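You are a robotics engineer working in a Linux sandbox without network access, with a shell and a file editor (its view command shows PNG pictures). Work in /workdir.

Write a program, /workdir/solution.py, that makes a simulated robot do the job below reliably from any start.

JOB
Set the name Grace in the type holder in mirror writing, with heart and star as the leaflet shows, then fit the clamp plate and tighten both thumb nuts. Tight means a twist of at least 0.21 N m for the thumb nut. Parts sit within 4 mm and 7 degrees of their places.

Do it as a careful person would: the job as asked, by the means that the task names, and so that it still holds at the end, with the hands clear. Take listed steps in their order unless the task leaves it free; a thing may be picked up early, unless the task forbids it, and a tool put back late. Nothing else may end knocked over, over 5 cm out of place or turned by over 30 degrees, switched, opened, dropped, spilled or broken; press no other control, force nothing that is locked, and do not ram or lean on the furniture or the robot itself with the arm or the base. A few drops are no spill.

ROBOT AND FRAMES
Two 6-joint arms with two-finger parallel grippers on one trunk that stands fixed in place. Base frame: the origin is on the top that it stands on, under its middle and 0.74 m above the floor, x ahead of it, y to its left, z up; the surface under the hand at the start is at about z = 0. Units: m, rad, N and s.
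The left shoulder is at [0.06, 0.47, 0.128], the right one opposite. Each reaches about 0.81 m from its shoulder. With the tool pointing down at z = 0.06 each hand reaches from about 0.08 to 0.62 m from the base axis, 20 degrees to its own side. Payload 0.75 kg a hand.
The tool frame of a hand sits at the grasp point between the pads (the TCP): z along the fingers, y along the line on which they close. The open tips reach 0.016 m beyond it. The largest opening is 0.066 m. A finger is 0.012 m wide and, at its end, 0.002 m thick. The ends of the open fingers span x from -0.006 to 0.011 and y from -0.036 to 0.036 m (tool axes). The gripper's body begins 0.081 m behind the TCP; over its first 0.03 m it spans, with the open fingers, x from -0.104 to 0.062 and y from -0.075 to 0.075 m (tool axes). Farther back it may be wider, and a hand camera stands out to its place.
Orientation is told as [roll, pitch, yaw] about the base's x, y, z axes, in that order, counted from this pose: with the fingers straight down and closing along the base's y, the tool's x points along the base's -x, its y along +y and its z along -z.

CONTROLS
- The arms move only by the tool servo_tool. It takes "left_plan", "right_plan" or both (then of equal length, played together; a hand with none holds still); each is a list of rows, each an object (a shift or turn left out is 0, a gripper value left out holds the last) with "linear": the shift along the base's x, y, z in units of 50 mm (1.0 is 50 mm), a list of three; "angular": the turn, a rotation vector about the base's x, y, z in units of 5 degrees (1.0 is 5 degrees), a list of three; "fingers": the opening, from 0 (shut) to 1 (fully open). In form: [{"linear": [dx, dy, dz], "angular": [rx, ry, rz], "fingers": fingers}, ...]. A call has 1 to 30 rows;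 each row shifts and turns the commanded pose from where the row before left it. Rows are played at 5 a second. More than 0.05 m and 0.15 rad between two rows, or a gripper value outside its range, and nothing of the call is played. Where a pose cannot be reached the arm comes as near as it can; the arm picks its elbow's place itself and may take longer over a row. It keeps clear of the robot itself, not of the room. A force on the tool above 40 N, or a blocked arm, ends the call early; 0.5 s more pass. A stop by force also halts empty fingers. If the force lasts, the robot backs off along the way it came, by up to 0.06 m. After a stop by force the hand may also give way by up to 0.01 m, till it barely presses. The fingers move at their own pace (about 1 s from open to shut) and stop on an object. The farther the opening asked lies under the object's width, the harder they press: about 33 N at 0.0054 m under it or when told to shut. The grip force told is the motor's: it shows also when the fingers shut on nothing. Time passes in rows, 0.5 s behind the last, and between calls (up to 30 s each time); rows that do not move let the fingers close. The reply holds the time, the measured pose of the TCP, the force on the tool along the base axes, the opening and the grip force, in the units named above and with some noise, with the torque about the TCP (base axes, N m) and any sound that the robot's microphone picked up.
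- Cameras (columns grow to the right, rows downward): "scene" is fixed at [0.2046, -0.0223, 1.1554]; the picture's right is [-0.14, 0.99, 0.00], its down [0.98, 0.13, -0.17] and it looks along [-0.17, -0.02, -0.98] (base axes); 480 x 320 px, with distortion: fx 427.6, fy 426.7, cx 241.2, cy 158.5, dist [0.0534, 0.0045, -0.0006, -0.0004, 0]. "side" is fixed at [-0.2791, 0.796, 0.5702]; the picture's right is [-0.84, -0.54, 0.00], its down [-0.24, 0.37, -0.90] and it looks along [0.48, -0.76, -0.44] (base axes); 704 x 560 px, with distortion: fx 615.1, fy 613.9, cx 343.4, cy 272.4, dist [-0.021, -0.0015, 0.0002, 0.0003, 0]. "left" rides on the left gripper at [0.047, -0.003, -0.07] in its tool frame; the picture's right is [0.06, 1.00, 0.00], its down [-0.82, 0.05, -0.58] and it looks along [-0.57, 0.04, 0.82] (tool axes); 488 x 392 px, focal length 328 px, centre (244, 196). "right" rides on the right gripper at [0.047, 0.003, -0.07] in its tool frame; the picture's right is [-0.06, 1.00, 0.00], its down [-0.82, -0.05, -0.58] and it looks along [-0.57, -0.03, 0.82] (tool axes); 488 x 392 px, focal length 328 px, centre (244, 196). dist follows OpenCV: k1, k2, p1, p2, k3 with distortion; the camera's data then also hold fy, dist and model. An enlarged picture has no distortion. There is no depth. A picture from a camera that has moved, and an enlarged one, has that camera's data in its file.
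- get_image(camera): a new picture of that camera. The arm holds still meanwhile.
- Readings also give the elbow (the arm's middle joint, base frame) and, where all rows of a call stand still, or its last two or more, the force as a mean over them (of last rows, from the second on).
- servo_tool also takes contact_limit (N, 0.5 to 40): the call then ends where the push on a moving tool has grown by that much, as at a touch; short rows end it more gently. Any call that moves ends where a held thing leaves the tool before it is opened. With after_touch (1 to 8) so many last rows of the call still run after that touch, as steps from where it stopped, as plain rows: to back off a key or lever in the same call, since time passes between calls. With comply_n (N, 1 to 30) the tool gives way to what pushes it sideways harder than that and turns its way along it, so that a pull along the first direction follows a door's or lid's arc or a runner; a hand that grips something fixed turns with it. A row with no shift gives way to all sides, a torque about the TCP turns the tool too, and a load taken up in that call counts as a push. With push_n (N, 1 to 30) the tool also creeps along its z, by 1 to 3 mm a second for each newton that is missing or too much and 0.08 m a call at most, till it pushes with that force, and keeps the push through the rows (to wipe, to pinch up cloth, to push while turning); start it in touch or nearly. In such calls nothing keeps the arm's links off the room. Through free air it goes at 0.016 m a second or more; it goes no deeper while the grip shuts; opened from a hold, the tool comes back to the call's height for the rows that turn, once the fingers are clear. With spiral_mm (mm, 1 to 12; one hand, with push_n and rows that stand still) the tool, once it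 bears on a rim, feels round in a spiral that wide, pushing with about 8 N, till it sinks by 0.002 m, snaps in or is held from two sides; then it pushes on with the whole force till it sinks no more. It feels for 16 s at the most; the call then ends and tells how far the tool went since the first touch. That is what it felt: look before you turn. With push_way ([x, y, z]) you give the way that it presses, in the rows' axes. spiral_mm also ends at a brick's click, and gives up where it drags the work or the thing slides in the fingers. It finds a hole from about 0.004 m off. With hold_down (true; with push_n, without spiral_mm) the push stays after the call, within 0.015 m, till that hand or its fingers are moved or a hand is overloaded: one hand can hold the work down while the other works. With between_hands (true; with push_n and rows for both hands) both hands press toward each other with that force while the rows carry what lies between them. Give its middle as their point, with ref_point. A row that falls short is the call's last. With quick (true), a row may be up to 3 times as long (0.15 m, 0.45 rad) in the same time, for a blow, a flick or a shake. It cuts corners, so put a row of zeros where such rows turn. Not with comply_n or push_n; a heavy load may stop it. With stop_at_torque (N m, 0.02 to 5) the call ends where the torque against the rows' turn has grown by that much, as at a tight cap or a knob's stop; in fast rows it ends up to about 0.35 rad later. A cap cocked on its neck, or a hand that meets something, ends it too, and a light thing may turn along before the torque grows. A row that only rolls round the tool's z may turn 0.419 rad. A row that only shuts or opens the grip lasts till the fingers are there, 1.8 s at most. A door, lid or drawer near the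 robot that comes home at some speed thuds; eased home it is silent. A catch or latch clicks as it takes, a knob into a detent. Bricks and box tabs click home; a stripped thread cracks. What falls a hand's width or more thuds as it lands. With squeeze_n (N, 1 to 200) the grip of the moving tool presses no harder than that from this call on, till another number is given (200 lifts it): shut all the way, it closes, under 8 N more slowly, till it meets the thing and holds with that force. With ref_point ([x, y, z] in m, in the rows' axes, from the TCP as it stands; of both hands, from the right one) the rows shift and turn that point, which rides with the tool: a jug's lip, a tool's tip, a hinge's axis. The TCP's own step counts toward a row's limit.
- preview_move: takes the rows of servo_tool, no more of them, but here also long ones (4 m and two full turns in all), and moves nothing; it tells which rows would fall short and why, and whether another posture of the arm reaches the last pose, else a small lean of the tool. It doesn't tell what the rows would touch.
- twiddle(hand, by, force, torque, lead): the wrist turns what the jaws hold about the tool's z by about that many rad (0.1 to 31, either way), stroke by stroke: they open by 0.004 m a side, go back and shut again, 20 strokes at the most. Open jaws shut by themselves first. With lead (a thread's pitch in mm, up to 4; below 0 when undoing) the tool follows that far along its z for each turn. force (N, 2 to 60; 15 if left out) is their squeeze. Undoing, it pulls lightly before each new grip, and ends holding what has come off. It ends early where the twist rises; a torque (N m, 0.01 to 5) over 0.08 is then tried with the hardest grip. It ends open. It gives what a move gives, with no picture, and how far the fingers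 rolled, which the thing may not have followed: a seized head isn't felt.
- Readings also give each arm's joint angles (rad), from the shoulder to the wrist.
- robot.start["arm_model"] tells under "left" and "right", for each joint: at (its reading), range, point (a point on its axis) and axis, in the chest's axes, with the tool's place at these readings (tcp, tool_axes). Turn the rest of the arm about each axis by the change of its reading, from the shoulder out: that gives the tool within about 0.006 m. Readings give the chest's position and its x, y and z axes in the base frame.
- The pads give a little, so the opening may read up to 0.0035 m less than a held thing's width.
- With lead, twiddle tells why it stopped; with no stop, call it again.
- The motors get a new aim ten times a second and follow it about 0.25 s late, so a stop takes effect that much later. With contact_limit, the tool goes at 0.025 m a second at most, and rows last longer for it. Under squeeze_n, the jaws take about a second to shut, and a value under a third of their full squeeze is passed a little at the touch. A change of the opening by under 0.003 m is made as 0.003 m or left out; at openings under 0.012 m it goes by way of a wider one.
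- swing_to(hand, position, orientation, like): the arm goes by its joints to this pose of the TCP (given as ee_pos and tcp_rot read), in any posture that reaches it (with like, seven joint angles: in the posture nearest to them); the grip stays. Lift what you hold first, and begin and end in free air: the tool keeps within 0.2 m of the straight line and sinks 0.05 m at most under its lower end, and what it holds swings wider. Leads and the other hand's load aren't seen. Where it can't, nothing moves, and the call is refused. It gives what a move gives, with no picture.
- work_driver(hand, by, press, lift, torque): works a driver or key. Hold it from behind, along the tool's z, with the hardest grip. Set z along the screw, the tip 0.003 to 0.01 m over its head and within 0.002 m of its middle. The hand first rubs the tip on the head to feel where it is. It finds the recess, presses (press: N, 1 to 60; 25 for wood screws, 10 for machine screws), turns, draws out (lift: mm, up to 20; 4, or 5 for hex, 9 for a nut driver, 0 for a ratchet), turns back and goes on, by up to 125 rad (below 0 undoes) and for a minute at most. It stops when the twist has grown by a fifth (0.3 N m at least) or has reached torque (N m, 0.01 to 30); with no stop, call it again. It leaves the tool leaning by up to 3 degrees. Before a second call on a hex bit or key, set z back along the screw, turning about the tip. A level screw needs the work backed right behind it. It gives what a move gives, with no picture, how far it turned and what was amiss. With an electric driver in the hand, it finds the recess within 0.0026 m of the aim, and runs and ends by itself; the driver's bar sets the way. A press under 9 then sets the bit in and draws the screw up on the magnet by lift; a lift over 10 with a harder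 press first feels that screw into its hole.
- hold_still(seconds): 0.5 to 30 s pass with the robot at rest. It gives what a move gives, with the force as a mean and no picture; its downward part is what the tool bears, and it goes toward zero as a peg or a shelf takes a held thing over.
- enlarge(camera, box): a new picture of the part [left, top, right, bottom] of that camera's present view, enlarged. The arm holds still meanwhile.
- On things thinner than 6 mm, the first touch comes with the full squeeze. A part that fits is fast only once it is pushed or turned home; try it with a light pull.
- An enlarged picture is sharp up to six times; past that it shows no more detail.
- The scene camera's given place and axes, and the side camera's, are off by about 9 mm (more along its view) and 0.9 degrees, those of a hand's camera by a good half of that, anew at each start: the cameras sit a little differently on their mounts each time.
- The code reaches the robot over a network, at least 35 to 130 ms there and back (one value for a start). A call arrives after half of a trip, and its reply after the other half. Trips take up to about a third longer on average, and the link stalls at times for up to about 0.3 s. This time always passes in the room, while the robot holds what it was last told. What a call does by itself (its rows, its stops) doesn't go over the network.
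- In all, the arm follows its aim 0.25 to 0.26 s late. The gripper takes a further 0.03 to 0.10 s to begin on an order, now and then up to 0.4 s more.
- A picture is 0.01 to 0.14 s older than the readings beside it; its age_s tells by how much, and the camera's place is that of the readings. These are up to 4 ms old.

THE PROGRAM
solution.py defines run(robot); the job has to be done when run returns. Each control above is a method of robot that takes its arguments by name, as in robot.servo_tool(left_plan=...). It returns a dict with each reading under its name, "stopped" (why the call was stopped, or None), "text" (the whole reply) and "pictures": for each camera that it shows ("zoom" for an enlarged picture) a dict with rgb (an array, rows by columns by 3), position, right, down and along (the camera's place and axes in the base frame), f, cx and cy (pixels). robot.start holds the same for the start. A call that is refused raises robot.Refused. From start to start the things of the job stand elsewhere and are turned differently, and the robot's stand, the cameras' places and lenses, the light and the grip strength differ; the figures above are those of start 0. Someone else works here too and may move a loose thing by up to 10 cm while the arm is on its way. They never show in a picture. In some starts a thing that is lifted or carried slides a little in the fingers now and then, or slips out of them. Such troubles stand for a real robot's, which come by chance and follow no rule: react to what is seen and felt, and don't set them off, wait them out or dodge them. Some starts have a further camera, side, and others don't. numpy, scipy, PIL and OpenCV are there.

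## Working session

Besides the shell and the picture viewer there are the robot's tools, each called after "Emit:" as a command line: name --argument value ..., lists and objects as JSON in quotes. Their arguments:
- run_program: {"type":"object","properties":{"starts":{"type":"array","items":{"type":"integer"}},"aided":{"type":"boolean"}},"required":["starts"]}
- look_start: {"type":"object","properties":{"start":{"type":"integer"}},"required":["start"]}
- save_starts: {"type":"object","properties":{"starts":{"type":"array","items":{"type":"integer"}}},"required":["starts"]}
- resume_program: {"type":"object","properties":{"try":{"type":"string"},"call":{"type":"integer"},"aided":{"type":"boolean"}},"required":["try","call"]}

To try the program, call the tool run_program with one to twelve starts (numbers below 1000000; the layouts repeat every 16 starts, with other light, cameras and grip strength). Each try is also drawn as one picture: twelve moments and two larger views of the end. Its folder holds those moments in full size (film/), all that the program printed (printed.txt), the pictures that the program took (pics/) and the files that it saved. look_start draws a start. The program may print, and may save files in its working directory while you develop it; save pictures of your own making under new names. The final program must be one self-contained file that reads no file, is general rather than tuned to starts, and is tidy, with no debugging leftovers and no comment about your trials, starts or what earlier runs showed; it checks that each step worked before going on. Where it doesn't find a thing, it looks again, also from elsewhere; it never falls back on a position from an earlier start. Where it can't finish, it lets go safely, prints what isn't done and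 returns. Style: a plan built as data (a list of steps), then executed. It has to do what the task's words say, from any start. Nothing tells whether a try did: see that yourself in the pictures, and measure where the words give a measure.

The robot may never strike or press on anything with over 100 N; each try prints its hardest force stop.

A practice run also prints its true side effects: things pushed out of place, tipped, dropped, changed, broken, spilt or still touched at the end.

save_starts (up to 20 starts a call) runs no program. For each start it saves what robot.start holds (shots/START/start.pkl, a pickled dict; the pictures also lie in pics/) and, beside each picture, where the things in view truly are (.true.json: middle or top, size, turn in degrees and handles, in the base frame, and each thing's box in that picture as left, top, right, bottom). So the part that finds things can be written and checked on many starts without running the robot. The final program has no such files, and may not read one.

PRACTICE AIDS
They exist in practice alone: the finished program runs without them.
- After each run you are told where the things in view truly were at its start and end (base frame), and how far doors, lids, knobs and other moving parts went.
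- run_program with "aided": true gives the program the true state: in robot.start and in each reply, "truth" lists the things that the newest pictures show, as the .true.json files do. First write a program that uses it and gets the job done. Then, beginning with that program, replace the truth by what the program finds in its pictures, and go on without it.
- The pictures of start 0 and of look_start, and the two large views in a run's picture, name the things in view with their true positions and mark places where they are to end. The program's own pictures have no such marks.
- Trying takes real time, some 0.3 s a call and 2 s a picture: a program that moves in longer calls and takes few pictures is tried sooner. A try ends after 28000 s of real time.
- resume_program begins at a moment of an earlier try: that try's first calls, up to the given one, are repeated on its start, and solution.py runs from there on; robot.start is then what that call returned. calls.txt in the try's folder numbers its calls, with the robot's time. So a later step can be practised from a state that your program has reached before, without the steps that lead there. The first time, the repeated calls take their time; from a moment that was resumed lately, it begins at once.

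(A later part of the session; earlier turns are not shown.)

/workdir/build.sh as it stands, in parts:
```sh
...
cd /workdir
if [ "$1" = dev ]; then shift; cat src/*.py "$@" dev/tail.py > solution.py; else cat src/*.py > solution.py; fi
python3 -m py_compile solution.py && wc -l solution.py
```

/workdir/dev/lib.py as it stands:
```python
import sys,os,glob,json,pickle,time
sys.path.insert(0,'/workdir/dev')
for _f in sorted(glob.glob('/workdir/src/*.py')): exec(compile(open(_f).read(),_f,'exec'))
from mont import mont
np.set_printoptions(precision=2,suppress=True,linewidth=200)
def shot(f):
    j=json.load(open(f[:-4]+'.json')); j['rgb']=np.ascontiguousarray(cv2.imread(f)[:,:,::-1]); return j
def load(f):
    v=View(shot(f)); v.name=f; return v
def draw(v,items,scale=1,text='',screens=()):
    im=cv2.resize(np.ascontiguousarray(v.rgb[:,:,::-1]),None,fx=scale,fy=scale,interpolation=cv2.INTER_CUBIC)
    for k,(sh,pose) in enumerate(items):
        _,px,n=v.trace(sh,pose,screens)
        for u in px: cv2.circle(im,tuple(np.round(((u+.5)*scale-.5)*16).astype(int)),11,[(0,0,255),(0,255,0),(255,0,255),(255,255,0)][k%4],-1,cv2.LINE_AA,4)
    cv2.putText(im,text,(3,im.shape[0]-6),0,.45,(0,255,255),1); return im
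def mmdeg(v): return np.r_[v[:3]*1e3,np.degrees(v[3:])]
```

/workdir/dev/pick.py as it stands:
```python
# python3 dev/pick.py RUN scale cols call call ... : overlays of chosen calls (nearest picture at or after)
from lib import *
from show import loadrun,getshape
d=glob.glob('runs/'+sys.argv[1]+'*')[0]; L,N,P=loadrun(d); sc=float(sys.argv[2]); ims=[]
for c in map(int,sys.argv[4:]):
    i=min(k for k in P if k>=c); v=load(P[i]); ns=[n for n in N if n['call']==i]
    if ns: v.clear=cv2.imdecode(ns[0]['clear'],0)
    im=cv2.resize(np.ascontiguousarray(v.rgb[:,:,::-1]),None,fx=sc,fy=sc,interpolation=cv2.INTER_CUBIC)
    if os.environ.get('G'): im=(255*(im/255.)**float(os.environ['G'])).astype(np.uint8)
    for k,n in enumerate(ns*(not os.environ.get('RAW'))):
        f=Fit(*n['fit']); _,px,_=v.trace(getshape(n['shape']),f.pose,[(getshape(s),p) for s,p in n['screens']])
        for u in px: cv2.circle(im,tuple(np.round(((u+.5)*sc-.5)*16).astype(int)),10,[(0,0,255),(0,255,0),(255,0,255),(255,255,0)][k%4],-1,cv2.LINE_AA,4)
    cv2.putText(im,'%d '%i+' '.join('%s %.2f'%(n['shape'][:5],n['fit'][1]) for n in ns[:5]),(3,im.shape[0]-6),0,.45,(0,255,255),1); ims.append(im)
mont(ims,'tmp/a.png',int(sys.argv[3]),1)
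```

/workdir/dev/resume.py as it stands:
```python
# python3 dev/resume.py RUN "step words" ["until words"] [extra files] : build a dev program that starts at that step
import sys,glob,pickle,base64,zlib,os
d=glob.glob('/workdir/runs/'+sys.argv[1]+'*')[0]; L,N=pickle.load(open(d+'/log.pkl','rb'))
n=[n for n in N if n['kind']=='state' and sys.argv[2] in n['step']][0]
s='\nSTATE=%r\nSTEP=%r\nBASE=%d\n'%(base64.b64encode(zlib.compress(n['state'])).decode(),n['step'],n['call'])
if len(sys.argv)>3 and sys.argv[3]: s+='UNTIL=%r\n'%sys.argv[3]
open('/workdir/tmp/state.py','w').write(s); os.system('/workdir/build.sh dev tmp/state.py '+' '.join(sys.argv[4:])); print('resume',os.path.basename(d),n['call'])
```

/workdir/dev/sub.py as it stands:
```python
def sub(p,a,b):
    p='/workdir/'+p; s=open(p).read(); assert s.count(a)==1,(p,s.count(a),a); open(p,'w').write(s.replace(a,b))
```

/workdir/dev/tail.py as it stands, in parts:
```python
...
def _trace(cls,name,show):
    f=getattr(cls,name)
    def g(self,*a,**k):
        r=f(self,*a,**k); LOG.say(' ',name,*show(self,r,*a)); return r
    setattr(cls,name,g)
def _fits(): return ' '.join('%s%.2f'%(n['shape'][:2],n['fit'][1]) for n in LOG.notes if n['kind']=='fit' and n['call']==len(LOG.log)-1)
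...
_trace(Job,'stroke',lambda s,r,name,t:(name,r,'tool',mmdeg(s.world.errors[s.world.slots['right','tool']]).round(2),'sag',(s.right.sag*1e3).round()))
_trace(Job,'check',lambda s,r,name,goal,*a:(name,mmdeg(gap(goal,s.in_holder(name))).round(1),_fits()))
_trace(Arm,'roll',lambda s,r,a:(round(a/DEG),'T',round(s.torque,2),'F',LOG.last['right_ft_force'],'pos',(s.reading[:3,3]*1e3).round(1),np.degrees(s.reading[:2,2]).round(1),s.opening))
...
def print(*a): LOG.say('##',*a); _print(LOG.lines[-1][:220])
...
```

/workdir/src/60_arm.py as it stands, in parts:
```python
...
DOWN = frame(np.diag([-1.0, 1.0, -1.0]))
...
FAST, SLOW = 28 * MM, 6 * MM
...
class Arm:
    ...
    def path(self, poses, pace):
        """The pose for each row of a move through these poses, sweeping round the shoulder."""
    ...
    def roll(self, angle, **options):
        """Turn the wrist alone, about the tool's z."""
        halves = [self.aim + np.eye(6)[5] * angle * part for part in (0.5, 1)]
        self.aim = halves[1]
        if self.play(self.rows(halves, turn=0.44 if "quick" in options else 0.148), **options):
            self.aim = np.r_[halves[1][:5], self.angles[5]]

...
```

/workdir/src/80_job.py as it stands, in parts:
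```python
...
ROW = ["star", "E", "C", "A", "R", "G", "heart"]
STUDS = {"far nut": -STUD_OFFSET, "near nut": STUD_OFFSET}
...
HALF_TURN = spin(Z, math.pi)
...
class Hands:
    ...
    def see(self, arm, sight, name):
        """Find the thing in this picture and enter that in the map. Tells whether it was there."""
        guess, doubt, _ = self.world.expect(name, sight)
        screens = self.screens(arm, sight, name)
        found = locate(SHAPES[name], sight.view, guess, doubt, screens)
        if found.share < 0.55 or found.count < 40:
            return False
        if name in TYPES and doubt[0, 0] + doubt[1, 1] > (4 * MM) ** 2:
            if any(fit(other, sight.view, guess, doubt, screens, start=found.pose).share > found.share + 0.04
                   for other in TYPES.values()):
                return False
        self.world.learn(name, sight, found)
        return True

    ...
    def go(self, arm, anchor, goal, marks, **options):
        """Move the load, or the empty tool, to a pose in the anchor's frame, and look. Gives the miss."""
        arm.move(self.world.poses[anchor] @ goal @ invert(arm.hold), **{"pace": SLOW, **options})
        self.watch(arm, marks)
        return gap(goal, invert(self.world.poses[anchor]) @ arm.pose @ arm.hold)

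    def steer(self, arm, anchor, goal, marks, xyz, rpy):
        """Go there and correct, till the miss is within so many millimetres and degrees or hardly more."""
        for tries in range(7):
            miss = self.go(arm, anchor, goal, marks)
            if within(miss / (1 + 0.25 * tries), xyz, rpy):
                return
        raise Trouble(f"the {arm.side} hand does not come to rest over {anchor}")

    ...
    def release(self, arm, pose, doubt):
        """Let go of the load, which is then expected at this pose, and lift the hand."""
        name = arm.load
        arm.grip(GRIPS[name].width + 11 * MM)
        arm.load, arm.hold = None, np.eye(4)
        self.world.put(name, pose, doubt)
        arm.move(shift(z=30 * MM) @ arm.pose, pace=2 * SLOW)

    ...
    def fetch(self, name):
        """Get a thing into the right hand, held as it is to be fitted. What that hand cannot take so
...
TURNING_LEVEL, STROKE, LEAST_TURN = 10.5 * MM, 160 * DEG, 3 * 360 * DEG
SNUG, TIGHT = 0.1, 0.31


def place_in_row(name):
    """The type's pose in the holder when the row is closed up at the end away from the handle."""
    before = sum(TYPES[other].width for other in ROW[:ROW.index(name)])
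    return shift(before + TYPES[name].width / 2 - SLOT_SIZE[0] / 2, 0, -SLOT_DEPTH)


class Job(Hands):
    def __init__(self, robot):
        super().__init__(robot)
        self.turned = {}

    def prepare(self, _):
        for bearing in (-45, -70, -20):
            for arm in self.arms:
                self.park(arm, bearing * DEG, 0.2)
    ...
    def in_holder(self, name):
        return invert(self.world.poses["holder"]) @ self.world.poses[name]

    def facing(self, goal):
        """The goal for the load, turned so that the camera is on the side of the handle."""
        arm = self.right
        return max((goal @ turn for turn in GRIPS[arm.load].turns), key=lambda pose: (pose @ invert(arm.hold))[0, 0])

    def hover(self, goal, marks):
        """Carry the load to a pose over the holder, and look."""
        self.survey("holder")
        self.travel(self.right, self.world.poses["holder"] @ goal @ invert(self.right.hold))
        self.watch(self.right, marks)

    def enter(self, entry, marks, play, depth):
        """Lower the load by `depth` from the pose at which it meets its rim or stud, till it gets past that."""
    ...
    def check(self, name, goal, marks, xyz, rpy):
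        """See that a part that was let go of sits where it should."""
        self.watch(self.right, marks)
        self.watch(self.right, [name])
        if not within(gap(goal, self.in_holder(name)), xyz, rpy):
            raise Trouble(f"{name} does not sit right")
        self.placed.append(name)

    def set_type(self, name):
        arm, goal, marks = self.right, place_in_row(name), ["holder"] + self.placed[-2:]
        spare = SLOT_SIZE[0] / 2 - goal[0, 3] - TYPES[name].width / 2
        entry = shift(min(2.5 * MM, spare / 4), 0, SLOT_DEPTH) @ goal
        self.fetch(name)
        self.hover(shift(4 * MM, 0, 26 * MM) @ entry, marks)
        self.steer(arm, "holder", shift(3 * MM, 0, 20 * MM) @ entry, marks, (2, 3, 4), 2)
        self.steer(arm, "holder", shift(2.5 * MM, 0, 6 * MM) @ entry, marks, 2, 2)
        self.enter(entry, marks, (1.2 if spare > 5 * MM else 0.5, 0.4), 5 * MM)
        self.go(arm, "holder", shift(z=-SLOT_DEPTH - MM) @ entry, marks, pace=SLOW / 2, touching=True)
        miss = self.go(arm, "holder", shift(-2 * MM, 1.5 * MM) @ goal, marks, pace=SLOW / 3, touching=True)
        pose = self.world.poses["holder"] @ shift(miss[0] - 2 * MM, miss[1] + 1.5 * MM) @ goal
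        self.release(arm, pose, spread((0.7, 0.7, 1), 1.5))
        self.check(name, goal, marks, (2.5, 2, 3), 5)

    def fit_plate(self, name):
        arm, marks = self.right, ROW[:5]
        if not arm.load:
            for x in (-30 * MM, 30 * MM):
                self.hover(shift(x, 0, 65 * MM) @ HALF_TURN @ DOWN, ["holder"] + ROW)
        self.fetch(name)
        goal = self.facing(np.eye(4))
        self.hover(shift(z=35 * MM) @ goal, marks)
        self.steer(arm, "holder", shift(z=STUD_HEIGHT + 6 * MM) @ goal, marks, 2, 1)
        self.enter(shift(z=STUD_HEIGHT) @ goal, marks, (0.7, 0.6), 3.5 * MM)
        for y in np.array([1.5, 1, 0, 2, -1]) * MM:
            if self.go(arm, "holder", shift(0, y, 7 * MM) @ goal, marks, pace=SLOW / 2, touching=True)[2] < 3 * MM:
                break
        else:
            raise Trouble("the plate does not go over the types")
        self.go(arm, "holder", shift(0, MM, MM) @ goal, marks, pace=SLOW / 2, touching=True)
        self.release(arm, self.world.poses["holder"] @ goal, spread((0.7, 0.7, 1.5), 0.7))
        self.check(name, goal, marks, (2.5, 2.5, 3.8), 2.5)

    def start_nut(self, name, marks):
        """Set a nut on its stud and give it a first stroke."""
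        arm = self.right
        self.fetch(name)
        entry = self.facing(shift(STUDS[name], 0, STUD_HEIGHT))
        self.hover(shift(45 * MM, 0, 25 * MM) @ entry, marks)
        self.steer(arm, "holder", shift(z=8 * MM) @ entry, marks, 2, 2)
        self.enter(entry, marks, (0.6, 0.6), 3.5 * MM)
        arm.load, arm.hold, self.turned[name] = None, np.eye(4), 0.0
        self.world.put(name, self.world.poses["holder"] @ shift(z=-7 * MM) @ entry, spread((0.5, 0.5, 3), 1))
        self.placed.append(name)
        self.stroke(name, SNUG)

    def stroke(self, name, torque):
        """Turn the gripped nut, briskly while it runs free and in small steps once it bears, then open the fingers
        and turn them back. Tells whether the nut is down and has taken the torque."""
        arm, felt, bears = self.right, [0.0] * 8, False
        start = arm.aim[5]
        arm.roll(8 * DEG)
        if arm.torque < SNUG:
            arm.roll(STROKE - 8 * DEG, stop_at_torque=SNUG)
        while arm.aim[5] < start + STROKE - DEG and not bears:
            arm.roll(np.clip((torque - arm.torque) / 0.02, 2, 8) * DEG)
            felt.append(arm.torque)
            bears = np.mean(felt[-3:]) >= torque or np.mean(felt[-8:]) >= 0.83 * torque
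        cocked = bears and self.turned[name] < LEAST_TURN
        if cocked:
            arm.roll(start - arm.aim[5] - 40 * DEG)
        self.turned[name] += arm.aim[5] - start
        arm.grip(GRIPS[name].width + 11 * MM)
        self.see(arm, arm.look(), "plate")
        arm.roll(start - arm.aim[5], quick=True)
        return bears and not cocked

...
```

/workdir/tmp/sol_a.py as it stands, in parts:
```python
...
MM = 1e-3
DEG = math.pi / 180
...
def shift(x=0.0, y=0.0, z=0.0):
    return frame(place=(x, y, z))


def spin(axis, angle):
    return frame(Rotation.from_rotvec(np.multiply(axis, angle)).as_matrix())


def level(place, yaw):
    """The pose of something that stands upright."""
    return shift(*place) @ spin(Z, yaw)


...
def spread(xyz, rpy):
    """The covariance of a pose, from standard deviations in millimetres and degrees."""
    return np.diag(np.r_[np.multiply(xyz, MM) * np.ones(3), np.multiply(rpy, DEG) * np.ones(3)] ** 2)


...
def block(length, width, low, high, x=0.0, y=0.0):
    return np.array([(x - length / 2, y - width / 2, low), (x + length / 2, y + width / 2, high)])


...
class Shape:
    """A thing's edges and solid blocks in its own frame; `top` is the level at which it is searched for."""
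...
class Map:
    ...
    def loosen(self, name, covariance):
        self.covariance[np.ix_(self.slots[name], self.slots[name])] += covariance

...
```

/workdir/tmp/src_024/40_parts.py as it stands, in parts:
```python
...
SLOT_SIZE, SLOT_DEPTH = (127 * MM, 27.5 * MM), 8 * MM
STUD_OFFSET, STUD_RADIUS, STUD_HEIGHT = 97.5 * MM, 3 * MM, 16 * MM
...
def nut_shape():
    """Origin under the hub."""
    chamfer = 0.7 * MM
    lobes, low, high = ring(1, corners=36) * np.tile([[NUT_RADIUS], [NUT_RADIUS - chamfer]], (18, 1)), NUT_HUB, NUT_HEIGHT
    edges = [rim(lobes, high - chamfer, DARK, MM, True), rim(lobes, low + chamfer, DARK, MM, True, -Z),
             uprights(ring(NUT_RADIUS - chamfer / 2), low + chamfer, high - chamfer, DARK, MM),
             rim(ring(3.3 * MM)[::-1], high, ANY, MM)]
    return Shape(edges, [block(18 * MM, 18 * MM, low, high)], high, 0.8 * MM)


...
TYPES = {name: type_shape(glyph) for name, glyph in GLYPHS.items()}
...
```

View /workdir/tmp/a.png

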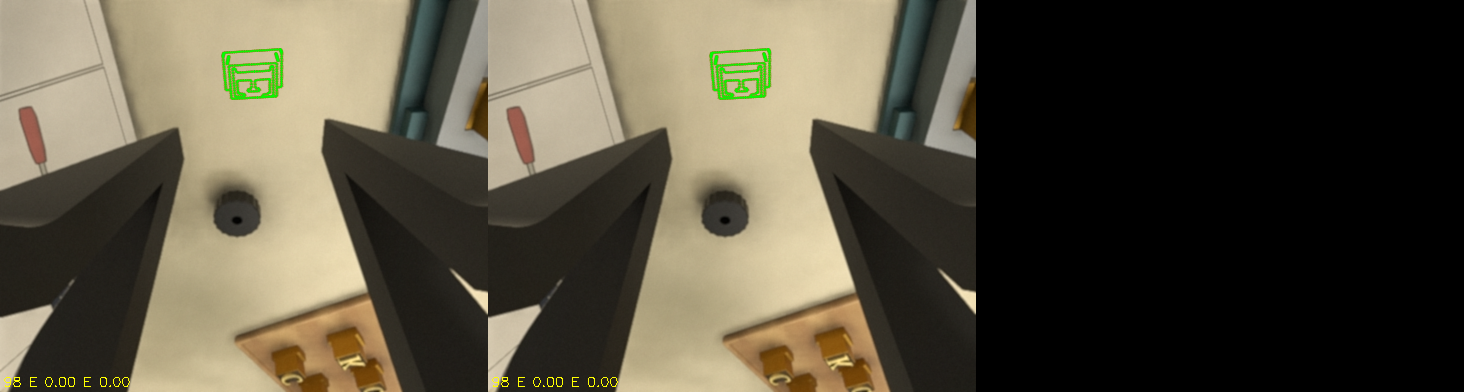

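```bash
cd /workdir && python3 - <<'E'
import sys; sys.path.insert(0,'dev')
from sub import sub
J='src/80_job.py'
sub('src/40_parts.py',"    return Shape(edges, [block(18 * MM, 18 * MM, low, high)], high, 0.8 * MM)",
"    blocks = [block(26.6 * MM * math.cos(angle), 26.6 * MM * math.sin(angle), low, high) for angle in (0.3, 0.62, 0.95, 1.27)]\n    return Shape(edges, blocks, high, 0.8 * MM)")
sub(J,"found.count < 40:","found.count < 20:")
s=open(J).read()
a=s.index('def place_in_row'); b=s.index('class Job')
s=s[:a]+s[b:]
a=s.index('    def set_type'); b=s.index('        goal = self.facing(np.eye(4))')
s=s[:a]+'''    def set_type(self, name):
        """Lower a type into the slot and slide it up to the one before it."""
        arm, before = self.right, self.placed[-1:]
        end = max([self.in_holder(other)[0, 3] + TYPES[other].width / 2 for other in before], default=-SLOT_SIZE[0] / 2)
        goal, marks = shift(end + TYPES[name].width / 2, 0, -SLOT_DEPTH), ["holder"] + self.placed[-2:]
        spare, play = (0.7 * MM, 0.5) if name == ROW[-1] else (3 * MM, 1.2)
        entry = shift(spare, 0, SLOT_DEPTH) @ goal
        self.fetch(name)
        self.hover(shift(7 * MM, 0, 26 * MM) @ entry, marks)
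        self.steer(arm, "holder", shift(6 * MM, 0, 21 * MM) @ entry, marks, (2, 3, 4), 2)
        self.steer(arm, "holder", shift(4 * MM, 0, 7 * MM) @ entry, marks, 2, 2)
        self.enter(entry, marks, (play, 0.4), 5 * MM)
        self.go(arm, "holder", shift(z=-SLOT_DEPTH - MM) @ entry, marks, pace=SLOW / 2, touching=True)
        miss = self.go(arm, "holder", shift(-3 * MM, 1.5 * MM) @ goal, marks, pace=SLOW / 3, touching=True)
        pose = self.world.poses["holder"] @ shift(miss[0] - 3 * MM, miss[1] + 1.5 * MM) @ goal
        self.release(arm, pose, spread((0.7, 0.7, 1), 1.5))
        self.check(name, goal, marks, (2.5, 2, 3.5), 5)

    def fit_plate(self, name):
        """See from the side where the studs stand beside the row, then lower the plate over both."""
        arm, marks = self.right, ROW[:5]
        if not arm.load:
            self.world.loosen("holder", spread((1.5, 0, 0.5), 0))
            for x in (-15 * MM, 15 * MM):
                self.hover(shift(x, 0, 120 * MM) @ spin(Z, 90 * DEG) @ DOWN, ROW + ["holder"])
        self.fetch(name)
'''+s[b:]
open(J,'w').write(s)
sub(J,'''        entry = self.facing(shift(STUDS[name], 0, STUD_HEIGHT))
''','''        entry = shift(STUDS[name], 0, STUD_HEIGHT) @ spin(Z, -ASKEW) @ self.facing(np.eye(4))
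''')
sub(J,'''        self.stroke(name, SNUG)

    def stroke(self, name, torque):''','''        self.stroke(name, SNUG, ASKEW)

    def stroke(self, name, torque, begun=0.0):''')
sub(J,'''        start = arm.aim[5]
        arm.roll(8 * DEG)
        if arm.torque < SNUG:
            arm.roll(STROKE - 8 * DEG, stop_at_torque=SNUG)
''','''        start = arm.aim[5] - begun
        arm.roll(8 * DEG)
        if arm.torque < SNUG:
            arm.roll(start + STROKE - arm.aim[5], stop_at_torque=SNUG)
''')
sub(J,'''SNUG, TIGHT = 0.1, 0.31
''','''SNUG, TIGHT = 0.1, 0.31
# A nut is set on its stud with the hand turned by this much, so that the camera has the row in view.
ASKEW = 45 * DEG
''')
sub('dev/tail.py',"_trace(Job,'check'","_trace(Job,'hover',lambda s,r,*a:(_fits(),'rowX',np.array([s.in_holder(n)[0,3]*1e3 for n in s.placed if n in ROW]).round(1)))\n_trace(Job,'check'")
E
python3 - <<'E'
import sys; sys.path.insert(0,'/workdir/dev')
from lib import *
H=level((0.3,-0.1,0.026),-90*DEG)
print((H@spin(Z,90*DEG)@DOWN).round(2)); print((H@spin(Z,-45*DEG)@HALF_TURN@DOWN).round(2))
E
python3 dev/resume.py 027 "set the type heart"
```

```text
[[-1.    0.    0.    0.3 ]
 [ 0.    1.    0.   -0.1 ]
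 [ 0.    0.   -1.    0.03]
 [ 0.    0.    0.    1.  ]]
[[-0.71 -0.71  0.    0.3 ]
 [-0.71  0.71  0.   -0.1 ]
 [ 0.    0.   -1.    0.03]
 [ 0.    0.    0.    1.  ]]
1395 solution.py
resume 027_start57 346
```

Emit:
resume_program --try "027_start57" --call 346

```text
start 57: the program ran to its end; ended at 690 s after 451 calls; force stops 2, the hardest at 58 N; side effects: none; picture: runs/028_start57/film.png
truly, at the start (base frame, m): star type middle [0.208, 0.04, 0.017], turned -54.0 degrees; letter e type middle [0.186, 0.16, 0.017], turned -57.0 degrees; letter c type middle [0.293, 0.101, 0.017], turned -54.0 degrees; letter a type middle [0.228, 0.19, 0.017], turned -57.0 degrees; letter r type middle [0.144, 0.13, 0.017], turned -57.0 degrees; letter g type middle [0.218, 0.115, 0.017], turned -51.0 degrees; heart type middle [0.176, 0.085, 0.017], turned -51.0 degrees; clamp plate middle [0.405, -0.259, 0.011], turned -97.0 degrees; thumb nut middle [0.188, -0.453, 0.008], turned -53.0 degrees; thumb nut middle [0.203, -0.348, 0.008], turned 120.0 degrees; letter k type middle [0.25, 0.071, 0.017], turned -54.0 degrees; letter b type middle [0.26, 0.146, 0.017], turned -51.0 degrees; type holder middle [0.3, -0.263, 0.024], turned -90.0 degrees; type case middle [0.218, 0.115, 0.004], turned -54.0 degrees; plate rest middle [0.383, -0.3, 0.007], turned -92.0 degrees; leaflet middle [0.619, -0.259, 0.133], turned -87.0 degrees
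truly, at the end (base frame, m): star type middle [0.301, -0.146, 0.03], turned -90.0 degrees; letter e type middle [0.301, -0.163, 0.03], turned -90.0 degrees; letter c type middle [0.301, -0.179, 0.03], turned -90.0 degrees; letter a type middle [0.301, -0.197, 0.03], turned -90.0 degrees; letter r type middle [0.301, -0.215, 0.03], turned -90.0 degrees; letter g type middle [0.301, -0.233, 0.03], turned -90.0 degrees; heart type middle [0.301, -0.253, 0.03], turned -90.0 degrees; clamp plate middle [0.3, -0.2, 0.029], turned -90.0 degrees; thumb nut middle [0.102, 0.116, 0.015], turned 107.0 degrees; thumb nut middle [0.203, -0.348, 0.008], turned 120.0 degrees; type holder middle [0.301, -0.262, 0.024], turned -90.0 degrees; letter k type middle [0.25, 0.071, 0.017], turned -54.0 degrees; letter b type middle [0.26, 0.146, 0.017], turned -51.0 degrees; plate rest middle [0.383, -0.3, 0.007], turned -92.0 degrees; type case middle [0.218, 0.115, 0.004], turned -54.0 degrees; leaflet middle [0.619, -0.259, 0.133], turned -87.0 degrees
53 t440 ## set the type heart: the right hand does not come to rest over holder
76 t459 ## set the type heart: the right hand does not come to rest over holder
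100 t479 ## set the type heart: the right arm was stopped: stopped in row 2 (right hand): the force on the tool passed its limit at 58 N (the readings are from after the stop); the commanded pose is now the measured one
114 t492 ## set the type heart: the right arm was stopped: stopped in row 3 (right hand): the force on the tool passed its limit at 42 N (the readings are from after the stop); the commanded pose is now the measured one
237 t573 ## screw on the far nut: the right hand does not come to rest over far nut
332 t580 ## screw on the far nut: far nut is out of reach
Traceback (most recent call last):
  File "solution.py", line 1392, in run
    try: _run(LOG)
         ~~~~^^^^^
  File "solution.py", line 1322, in run
    while steps and attempt(job, *steps[0]):
                    ~~~~~~~^^^^^^^^^^^^^^^^
  File "solution.py", line 1380, in attempt
    r=_attempt(job,words,action,name); LOG.save(); return r
  File "solution.py", line 1313, in attempt
    action(job, name)
    ~~~~~~^^^^^^^^^^^
  File "solution.py", line 1284, in screw_on
    self.turn_nut(name, SNUG)
    ~~~~~~~~~~~~~^^^^^^^^^^^^
  File "solution.py", line 1268, in turn_nut
    self.start_nut(name, marks)
    ~~~~~~~~~~~~~~^^^^^^^^^^^^^
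  File "solution.py", line 1240, in start_nut
    self.stroke(name, SNUG, ASKEW)
    ~~~~~~~~~~~^^^^^^^^^^^^^^^^^^^
  File "solution.py", line 1363, in g
    r=f(self,*a,**k); LOG.say(' ',name,*show(self,r,*a)); return r
                                        ~~~~^^^^^^^^^^^
TypeError: <lambda>() takes 4 positional arguments but 5 were given

calls 452 time 690.0 cpu 19.1
```

```bash
cd /workdir && cut -c1-210 runs/028_start57/trace.txt
```

```text
0 t381 STEP set the type heart
0 t381   pick right heart False [  0.   0.   0.   0. 180.   0.] 0.0319
6 t390   go l heart [ 1.  -0.  44.8] miss [ 0.  -2.2 -3.1 -0.1  0.4  0. ] F [0.2, 0.0, -0.7] he0.78
8 t392   go l heart [ 1.  -0.  44.8] miss [ 0.2 -1.7 -3.2  0.2  0.2 -0.1] F [1.1, -0.5, -1.1] he0.80
10 t394   go l heart [ 1.  -0.  28.3] miss [-0.2 -1.  -0.9  0.   0.  -0.1] F [-0.5, 1.7, -1.4] he0.70
13 t396   pick left heart True [ -0.8  -0.  -27.4   0.   -0.3   0. ] 0.0201
21 t410   put_down left
26 t416   go r heart [-1.  -0.  44.8] miss [-0.5 -0.1  2.4  0.2  0.4  0.3] F [0.4, 0.8, 0.2] he0.83
28 t418   go r heart [-1.  -0.  28.3] miss [ 0.9 -0.6  0.8 -0.  -0.1 -0.3] F [0.7, -0.2, -0.3] he0.83
31 t420   pick right heart True [ -0.1  -0.  -29.   -0.1  -0.1 179.9] 0.0201
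33 t425   hover he0.72 he0.74 HO0.87 R0.98 G0.00 rowX [-51.9 -34.5 -18.5  -0.7  17.2  35.1]
35 t426   go r holder [60.5  0.  21. ] miss [ 0.8 -0.5 -0.3  0.1  0.5  0.4] F [2.1, 1.2, -0.4] he0.84 HO0.93 R0.91 G0.96
37 t428   go r holder [58.5  0.   7. ] miss [ 1.4 -2.4 -0.8  0.   0.2 -0. ] F [0.5, 0.0, -1.3] he0.73 he0.74 HO0.79 R0.79 G0.91
39 t430   go r holder [58.5  0.   7. ] miss [ 1.1 -1.7 -0.6 -0.2  0.1 -0.1] F [-0.6, -0.9, -1.5] he0.77 he0.77 HO0.75 R0.80 G0.91
41 t431   go r holder [54.5  0.   2. ] miss [ 3.  -0.4 -0.9 -0.  -2.3 -0.2] F [-1.0, -1.1, -2.8] he0.76 he0.76 HO0.77 R0.85 G0.92
43 t433   go r holder [54.5  0.   2. ] miss [-0.1  1.8  2.2  0.4  0.7  0.3] F [-0.7, -1.2, -2.2] he0.68 he0.67 HO0.83 R0.95 G0.93
45 t434   go r holder [54.5  0.   2. ] miss [ 3.5 -0.8  0.9  0.6 -3.4 -0.3] F [0.5, 0.7, -0.8] he0.59 he0.76 HO0.67 R0.80 G0.90
47 t435   go r holder [54.5  0.   2. ] miss [ 4.  -0.3  1.7 -0.9 -2.4 -0. ] F [-0.1, -1.4, -0.8] he0.57 he0.73 HO0.82 R0.89 G0.93
49 t437   go r holder [54.5  0.   2. ] miss [ 1.7 -0.3 -2.6 -0.7  2.   0.2] F [0.4, -5.7, 1.1] he0.55 he0.74 HO0.76 R0.80 G0.88
51 t438   go r holder [54.5  0.   2. ] miss [ 1.9 -0.5 -2.7 -0.3 -0.8  0. ] F [-0.6, -3.9, -2.9] he0.74 he0.75 HO0.81 R0.81 G0.92
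53 t440   go r holder [54.5  0.   2. ] miss [ 3.5 -0.5  0.4 -0.3 -1.8  0.1] F [-1.7, -3.8, -3.5] he0.67 he0.75 HO0.79 R0.84 G0.93
53 t440 ## set the type heart: the right hand does not come to rest over holder
58 t446   hover he0.50 he0.65 HO0.81 R0.94 G0.00 rowX [-51.9 -34.5 -18.5  -0.7  17.2  35.1]
60 t447   go r holder [60.5  0.  21. ] miss [ 0.8  0.4 -1.8 -0.3 -0.3  0.3] F [-0.2, -1.2, -2.2] he0.74 he0.74 HO0.87 R0.94 G0.60
62 t449   go r holder [58.5  0.   7. ] miss [ 0.3  0.3  0.7  0.1 -0.1 -0.1] F [1.7, 0.2, -0.4] he0.67 he0.72 HO0.73 R0.90 G0.61
64 t450   go r holder [54.5  0.   2. ] miss [ 3.  -0.9 -0.5 -0.5 -2.6 -0. ] F [-1.3, -2.7, -2.1] he0.59 he0.74 HO0.82 R0.91 G0.92
66 t452   go r holder [54.5  0.   2. ] miss [ 2.5 -0.7 -1.2 -0.2 -0.1  0.1] F [-0.3, -2.3, -1.3] he0.77 he0.79 HO0.91 R0.86 G0.93
68 t453   go r holder [54.5  0.   2. ] miss [ 2.4 -0.8 -1.7 -0.2  0.2  0.1] F [-1.9, -4.7, -3.2] he0.74 he0.73 HO0.80 R0.89 G0.94
70 t454   go r holder [54.5  0.   2. ] miss [ 2.3 -0.9 -1.7 -0.2 -0.4  0. ] F [-4.0, -5.1, -3.0] he0.76 he0.76 HO0.84 R0.89 G0.95
72 t456   go r holder [54.5  0.   2. ] miss [ 2.5 -0.8 -1.5 -0.3 -0.9  0.2] F [-1.9, -4.4, -1.5] he0.76 he0.77 HO0.84 R0.89 G0.95
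74 t457   go r holder [54.5  0.   2. ] miss [ 2.4 -0.7 -1.5 -0.3 -0.8  0.1] F [-1.4, -3.8, -2.3] he0.75 he0.77 HO0.89 R0.88 G0.94
76 t459   go r holder [54.5  0.   2. ] miss [ 2.6 -0.8 -1.4 -0.3 -0.7  0.1] F [-1.3, -6.3, -1.6] he0.76 he0.78 HO0.87 R0.89 G0.94
76 t459 ## set the type heart: the right hand does not come to rest over holder
81 t465   hover he0.49 he0.68 HO0.80 R0.50 G0.00 rowX [-51.9 -34.5 -18.5  -0.7  17.2  35. ]
83 t466   go r holder [60.4  0.  21. ] miss [-1.  -0.8 -3.2  0.9  2.5  0.2] F [-0.5, -0.3, -1.0] he0.64 he0.81 HO0.79 R0.47 G0.32
85 t468   go r holder [60.4  0.  21. ] miss [ 0.8 -0.4 -0.7  0.2 -0.1 -0.1] F [-1.0, -0.7, -1.7] he0.85 HO0.84 R0.52 G0.38
87 t469   go r holder [58.4  0.   7. ] miss [-0.9 -0.7 -0.3  0.1 -0.1 -0.3] F [1.3, 1.8, -0.7] he0.79 he0.77 HO0.81 R0.51 G0.42
89 t471   go r holder [54.4  0.   2. ] miss [ 2.5 -0.4  2.8 -0.6 -4.2  0. ] F [0.0, -0.3, -0.4] he0.75 he0.83 HO0.80 R0.54 G0.96
91 t472   go r holder [54.4  0.   2. ] miss [ 3.8  1.3  2.9  0.1 -2.2 -0.1] F [-0.3, -0.3, 3.1] he0.63 he0.68 HO0.79 R0.88 G0.94
93 t473   go r holder [54.4  0.   2. ] miss [ 5.2  1.1  4.3 -0.1 -1.4 -0.1] F [-3.3, -5.6, 5.4] he0.58 he0.66 HO0.79 R0.93 G0.93
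95 t475   go r holder [54.4  0.   2. ] miss [ 5.2  1.1  3.2  0.6 -5.1  0.3] F [-1.9, -8.9, 16.7] he0.46 he0.66 HO0.91 R0.92 G0.93
97 t476   go r holder [54.4  0.   2. ] miss [ 6.1  1.3  3.4  0.6 -4.6  0.2] F [-3.2, -11.7, 12.9] he0.47 he0.67 HO0.95 R0.88 G0.83
99 t478   go r holder [54.4  0.   2. ] miss [ 6.8  1.3  3.5  0.5 -4.3  0.1] F [-9.3, -23.7, 21.1] he0.45 he0.62 HO0.89 R0.89 G0.82
100 t479   ! servo_tool stopped in row 2 (right hand): the force on the tool passed its limit at 58 N (the readings are from after the stop); the commanded pose is now the measured one []
100 t479 ## set the type heart: the right arm was stopped: stopped in row 2 (right hand): the force on the tool passed its limit at 58 N (the readings are from after the stop); the commanded pose is now the mea
105 t485   hover he0.47 he0.65 HO0.75 R0.00 G0.50 rowX [-51.9 -34.5 -18.5  -0.7  17.2  35.1]
107 t486   go r holder [60.5  0.  21. ] miss [-1.9 -0.3 -3.4  0.4  2.   0.4] F [1.1, -0.6, -1.3] he0.56 he0.75 HO0.86 R0.84 G0.00
109 t488   go r holder [60.5  0.  21. ] miss [ 1.7 -0.8 -0.5 -0.  -0.2  0.4] F [-1.2, -1.8, -1.7] he0.77 he0.80 HO0.82 R0.88 G0.00
111 t489   go r holder [58.5  0.   7. ] miss [-2.6  3.6  9.7  1.   1.2 -0.3] F [-1.6, -3.8, 14.5] he0.68 he0.66 HO0.73 R0.86 G0.00
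113 t491   go r holder [58.5  0.   7. ] miss [-2.9  4.   9.5  0.9  1.8 -0.9] F [-3.4, -3.9, 29.3] he0.68 he0.70 HO0.73 R0.85 G0.15
114 t492   ! servo_tool stopped in row 3 (right hand): the force on the tool passed its limit at 42 N (the readings are from after the stop); the commanded pose is now the measured one []
114 t492 ## set the type heart: the right arm was stopped: stopped in row 3 (right hand): the force on the tool passed its limit at 42 N (the readings are from after the stop); the commanded pose is now the mea
119 t498   hover he0.77 he0.81 HO0.80 R0.86 G0.00 rowX [-51.9 -34.5 -18.5  -0.7  17.2  35.1]
121 t499   go r holder [60.5  0.  21. ] miss [-0.2 -0.6 -1.  -0.1  0.4  0.3] F [1.2, 1.5, -1.0] he0.86 HO0.82 R0.90 G0.00
123 t501   go r holder [58.5  0.   7. ] miss [ 2.   0.8 -0.5  0.1 -0.1  0.6] F [2.1, 0.7, -0.7] he0.85 HO0.88 R0.93 G0.31
125 t503   go r holder [54.5  0.   2. ] miss [ 1.1 -1.3 -0.4 -0.3  0.2 -0.6] F [0.7, 0.4, -1.9] he0.78 he0.80 HO0.93 R0.87 G0.56
127 t504   go r holder [54.5  0.   2. ] miss [ 1.4 -0.9 -0.7 -0.2 -0.3  0.1] F [0.8, 0.7, -2.0] he0.76 he0.76 HO0.91 R0.89 G0.56
129 t505   go r holder [54.5  0.   2. ] miss [ 0.3  0.8 -0.3  0.4 -0.2  0.5] F [0.2, 0.1, -2.1] he0.78 he0.77 HO0.84 R0.93 G0.61
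131 t507   go r holder [54.5  0.  -5. ] miss [-1.7 -0.4 -0.  -0.1  3.  -0.4] F [-0.7, -0.4, -1.4] he0.55 he0.76 HO0.91 R0.84 G0.56
133 t509   go r holder [54.5  0.  -9. ] miss [-3.2 -0.3  1.7  0.6  2.9 -0.3] F [-0.3, 2.5, -3.9] he0.59 he0.68 HO0.89 R0.83 G0.87
135 t510   go r holder [50.8  1.5 -8. ] miss [ 1.9 -1.2  0.3  0.4 -2.7 -0. ] F [-1.0, -0.8, -0.7] he0.75 he0.81 HO0.88 R0.85 G0.93
139 t513   check heart [ 0.2  0.6 -0.   1.9  1.9 -1.3] he0.67
139 t513 STEP fit the clamp plate
141 t518   hover st0.91 E0.85 C0.83 A0.82 R0.84 G0.81 he0.89 HO0.90 rowX [-53.4 -35.9 -20.   -2.1  15.8  33.7  53.4]
143 t520   hover st0.95 E0.85 C0.83 A0.81 R0.84 G0.83 he0.85 HO0.88 rowX [-53.5 -35.9 -20.   -2.2  15.8  33.6  53.6]
148 t529   go r plate [ 2.   2.  27.8] miss [-0.7  2.7 -3.6 -0.3  0.2 -0.6] F [0.1, -0.1, 0.0] PL0.97
150 t530   go r plate [ 2.   2.  27.8] miss [-1.5 -0.1 -2.7  0.1  0.2 -0.6] F [-2.8, -0.5, -0.5] PL0.96
152 t532   go r plate [ 2.   2.  18.3] miss [-0.9 -1.4  1.   0.1 -0.  -0.2] F [3.9, 1.1, 5.5] PL0.93
154 t533   go r plate [ 2.   2.  18.3] miss [-1.  -1.1  1.1 -0.3 -0.1 -0.2] F [3.4, -0.2, 4.2] PL0.95
157 t536   pick right plate True [ -1.1   0.1 -19.4   0.5   0.1   0.3] 0.0437
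159 t540   hover PL0.84 st0.77 E0.83 C0.82 A0.82 R0.83 rowX [-53.5 -35.9 -20.   -2.2  15.8  33.7  53.7]
161 t541   go r holder [ 0.  0. 22.] miss [-1.9  0.6  3.4  0.1  0.5  0.2] F [2.4, 2.6, -2.8] PL0.95 st0.82 E0.82 C0.84 A0.76 R0.83
163 t543   go r holder [ 0.  0. 22.] miss [ 1.9 -1.   0.2  0.1 -0.1 -0.3] F [-0.6, -0.3, -4.0] PL0.84 st0.81 E0.86 C0.81 A0.85 R0.82
165 t544   go r holder [ 0.  0. 18.] miss [ 1.1 -0.3  1.6  0.  -0.1  0.3] F [0.9, -1.3, -3.4] PL0.86 st0.82 E0.87 C0.83 A0.81 R0.85
167 t545   go r holder [ 0.  0. 18.] miss [ 1.  -0.6 -0.5  0.2 -0.4 -0.2] F [0.9, 1.0, -2.6] PL0.87 st0.76 E0.86 C0.85 A0.84 R0.84
169 t547   go r holder [ 0.  0. 18.] miss [ 0.2  0.1 -0.6  0.1 -0.1 -0.2] F [2.5, 3.7, -3.3] PL0.86 st0.71 E0.85 C0.86 A0.83 R0.87
171 t548   go r holder [ 0.   0.  12.5] miss [ 1.2 -0.4  0.4 -0.3  0.1  0. ] F [0.4, -0.3, -3.1] PL0.83 st0.72 E0.85 C0.83 A0.78 R0.74
173 t550   go r holder [0.  1.5 7. ] miss [ 1.5 -1.  -0.2 -0.4  0.   0.1] F [0.1, 0.1, -3.8] PL0.80 PL0.82 st0.68 E0.90 C0.91 A0.88 R0.90
175 t552   go r holder [0. 1. 1.] miss [ 1.6 -1.5  1.   0.7 -0.2 -0. ] F [0.5, 0.0, -1.4] PL0.64 PL0.63 st0.79 E0.97 C0.91 A0.94 R0.90
179 t555   check plate [ 0.5 -0.5  1.6  0.2 -0.4 -0.1] PL0.95
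179 t555 STEP screw on the far nut
197 t555   pick right far nut False [  0.   0.   0.   0. 180.   0.] 0.0547
198 t560   pick left far nut False [  0.   0.   0.   0. 180.   0.] 0.0403
216 t560   pick right far nut False [  0.   0.   0.   0. 180.   0.] 0.0547
216 t560   pick left far nut False [  0.   0.   0.   0. 180.   0.] 0.0403
225 t568   go r far nut [ 0.7 -4.2 38.4] miss [ 2.7  5.9 22.2  0.6 -0.1  1.2] F [0.4, 0.4, 1.7] NU0.97
227 t569   go r far nut [ 0.7 -4.2 38.4] miss [ 2.6  6.1 21.8  0.7 -0.1  1.3] F [0.3, -0.4, 3.1] NU0.99
229 t570   go r far nut [ 0.7 -4.2 38.4] miss [ 2.6  6.2 21.7  0.8 -0.1  1.4] F [0.5, 0.9, 1.8] NU0.96
231 t570   go r far nut [ 0.7 -4.2 38.4] miss [ 2.6  6.3 21.6  0.9 -0.1  1.4] F [-0.9, 0.5, 2.0] NU0.97
233 t571   go r far nut [ 0.7 -4.2 38.4] miss [ 2.5  6.4 21.5  1.  -0.   1.4] F [-0.1, 0.5, 1.1] NU0.93
235 t572   go r far nut [ 0.7 -4.2 38.4] miss [ 2.5  6.5 21.4  1.  -0.   1.5] F [0.1, 0.1, 2.5] NU0.97
237 t573   go r far nut [ 0.7 -4.2 38.4] miss [ 2.4  6.6 21.4  1.1  0.   1.5] F [-0.4, 0.2, 2.4] NU0.95
237 t573 ## screw on the far nut: the right hand does not come to rest over far nut
259 t577   pick right far nut False [  0.   0.   0.   0. 180.   0.] 0.0437
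260 t580   pick left far nut False [  0.   0.   0.   0. 180.   0.] 0.0403
278 t580   pick right far nut False [  0.   0.   0.   0. 180.   0.] 0.0437
278 t580   pick left far nut False [  0.   0.   0.   0. 180.   0.] 0.0403
332 t580   pick right far nut False [  0.   0.   0.   0. 180.   0.] 0.0437
332 t580 ## screw on the far nut: far nut is out of reach
356 t600   take_in ['A', 'B', 'C', 'E', 'G', 'K', 'R', 'far nut', 'heart', 'holder', 'near nut', 'plate', 'spot', 'star'] room 0.066 K0.95 B0.93 he0.62 st0.61 he0.57 A0.55 st0.54 A0.53 he0.52 st0.51 st0.50
375 t611   pick right far nut False [  0.   0.   0.   0. 180.   0.] 0.0437
376 t618   pick left far nut False [  0.   0.   0.   0. 180.   0.] 0.0403
394 t618   pick right far nut False [  0.   0.   0.   0. 180.   0.] 0.0437
394 t618   pick left far nut False [  0.   0.   0.   0. 180.   0.] 0.0403
403 t627   go r far nut [ 0.7 -4.2 38.4] miss [-0.2  2.5 -2.   0.8  0.2  0.1] F [0.3, -0.7, -1.3] NU0.99
405 t628   go r far nut [ 0.7 -4.2 38.4] miss [-0.4 -0.2  0.9 -0.2 -0.1  0.3] F [-1.6, 0.6, -0.9] NU0.99
407 t630   go r far nut [ 0.7 -4.2 20.4] miss [-0.3  1.8 -0.1  0.4  0.1  0. ] F [0.9, -0.1, -1.2] NU0.91
409 t631   go r far nut [ 0.7 -4.2 20.4] miss [-0.8  0.6 -0.1  0.1 -0.   0.1] F [0.7, 1.1, -0.5] NU0.94
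412 t634   pick right far nut True [  4.3  -0.1 -20.2 -16.  -18.7  78.6] 0.027
420 t653   put_down right
425 t662   go r far nut [ 0.1 -0.5 37.8] miss [-0.1 -1.2  1.4 -0.2  0.2  0.2] F [0.5, 4.0, 0.3] NU0.93
427 t664   go r far nut [ 0.1 -0.5 19.8] miss [ 0.5 -0.  -0.5 -0.1  0.2  0.1] F [-0.4, -0.1, -0.4] NU0.93
430 t666   pick right far nut True [ -0.7  -0.  -19.3   0.    0.1  79.8] 0.027
432 t671   hover NU0.77 NU0.77 PL0.93 st0.78 E0.88 rowX [-53.5 -35.9 -19.9  -2.1  15.9  33.8  53.7]
434 t674   go r holder [-97.5   0.   24. ] miss [ 4.7  0.2 -1.  -0.2 -0.8 -0.4] F [-1.1, -1.4, -1.3] NU0.69 NU0.72 PL0.72 st0.85 E0.96
436 t675   go r holder [-97.5   0.   24. ] miss [-0.5 -0.7  1.   0.1 -0.1 -0.1] F [-1.2, -3.0, -1.5] NU0.72 NU0.72 PL0.76 st0.87 E0.96
438 t676   go r holder [-97.5   0.   18. ] miss [-1.2 -0.2 -0.8  0.  -0.1  0.2] F [2.5, 2.9, 0.2] NU0.69 NU0.70 PL0.88 st0.96 E0.95
440 t678   go r holder [-97.5   0.   18. ] miss [ 0.  -1.3  0.2  0.1  0.   0.1] F [-1.2, -2.3, -1.3] NU0.69 NU0.69 PL0.78 st0.83 E0.96
442 t679   go r holder [-97.5   0.   18. ] miss [ 0.9 -0.9 -0.  -0.1 -0.1  0.2] F [-1.5, -2.2, -0.6] NU0.69 NU0.70 PL0.86 st0.77 E0.96
444 t680   go r holder [-97.5   0.   18. ] miss [ 0.2  0.6  0.   0.2 -0.2 -0.2] F [0.1, -1.4, -0.7] NU0.69 NU0.70 PL0.79 st0.85 E0.96
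446 t682   go r holder [-97.5   0.   12.5] miss [-0.2  0.1  0.9  0.   0.  -0.1] F [-0.2, -1.2, -0.4] NU0.69 NU0.75 PL0.87 st0.84 E0.97
447 t683   roll 8 T 0.01 F [-1.3, -2.2, -0.4] pos [ 300.  -102.4   59. ] [-1.5  1.5] 0.027
448 t687   roll 107 T -0.02 F [0.0, -0.2, 0.9] pos [ 299.3 -101.3   63.2] [-2.8  0.9] 0.027
451 t690   roll -160 T -0.03 F [2.0, 4.7, 0.4] pos [ 299.9 -101.    55.2] [-2.2  1.9] 0.0388
```

```bash
cd /workdir
python3 dev/pick.py 028 1.3 3 41 45 53 58 81 99 ; cp tmp/a.png tmp/b.png; python3 dev/pick.py 028 1.3 3 111 141 225 444 446 450; sed -n '445,452p' runs/028_start57/calls.txt | cut -c1-200; wc -l runs/028_start57/calls.txt; tail -8 runs/028_start57/calls.txt | cut -c1-250
```

```text
445 477.8 s get_image
446 478.9 s servo_tool
447 479.7 s servo_tool
448 481.1 s servo_tool
449 482.9 s servo_tool
450 484.7 s servo_tool
451 484.8 s get_image
452 486.1 s servo_tool
797 runs/028_start57/calls.txt
790 680.5 s get_image
791 682.2 s servo_tool
792 682.2 s get_image
793 683.3 s servo_tool
794 686.7 s servo_tool
795 687.7 s servo_tool
796 687.8 s get_image
797 690.0 s servo_tool
```

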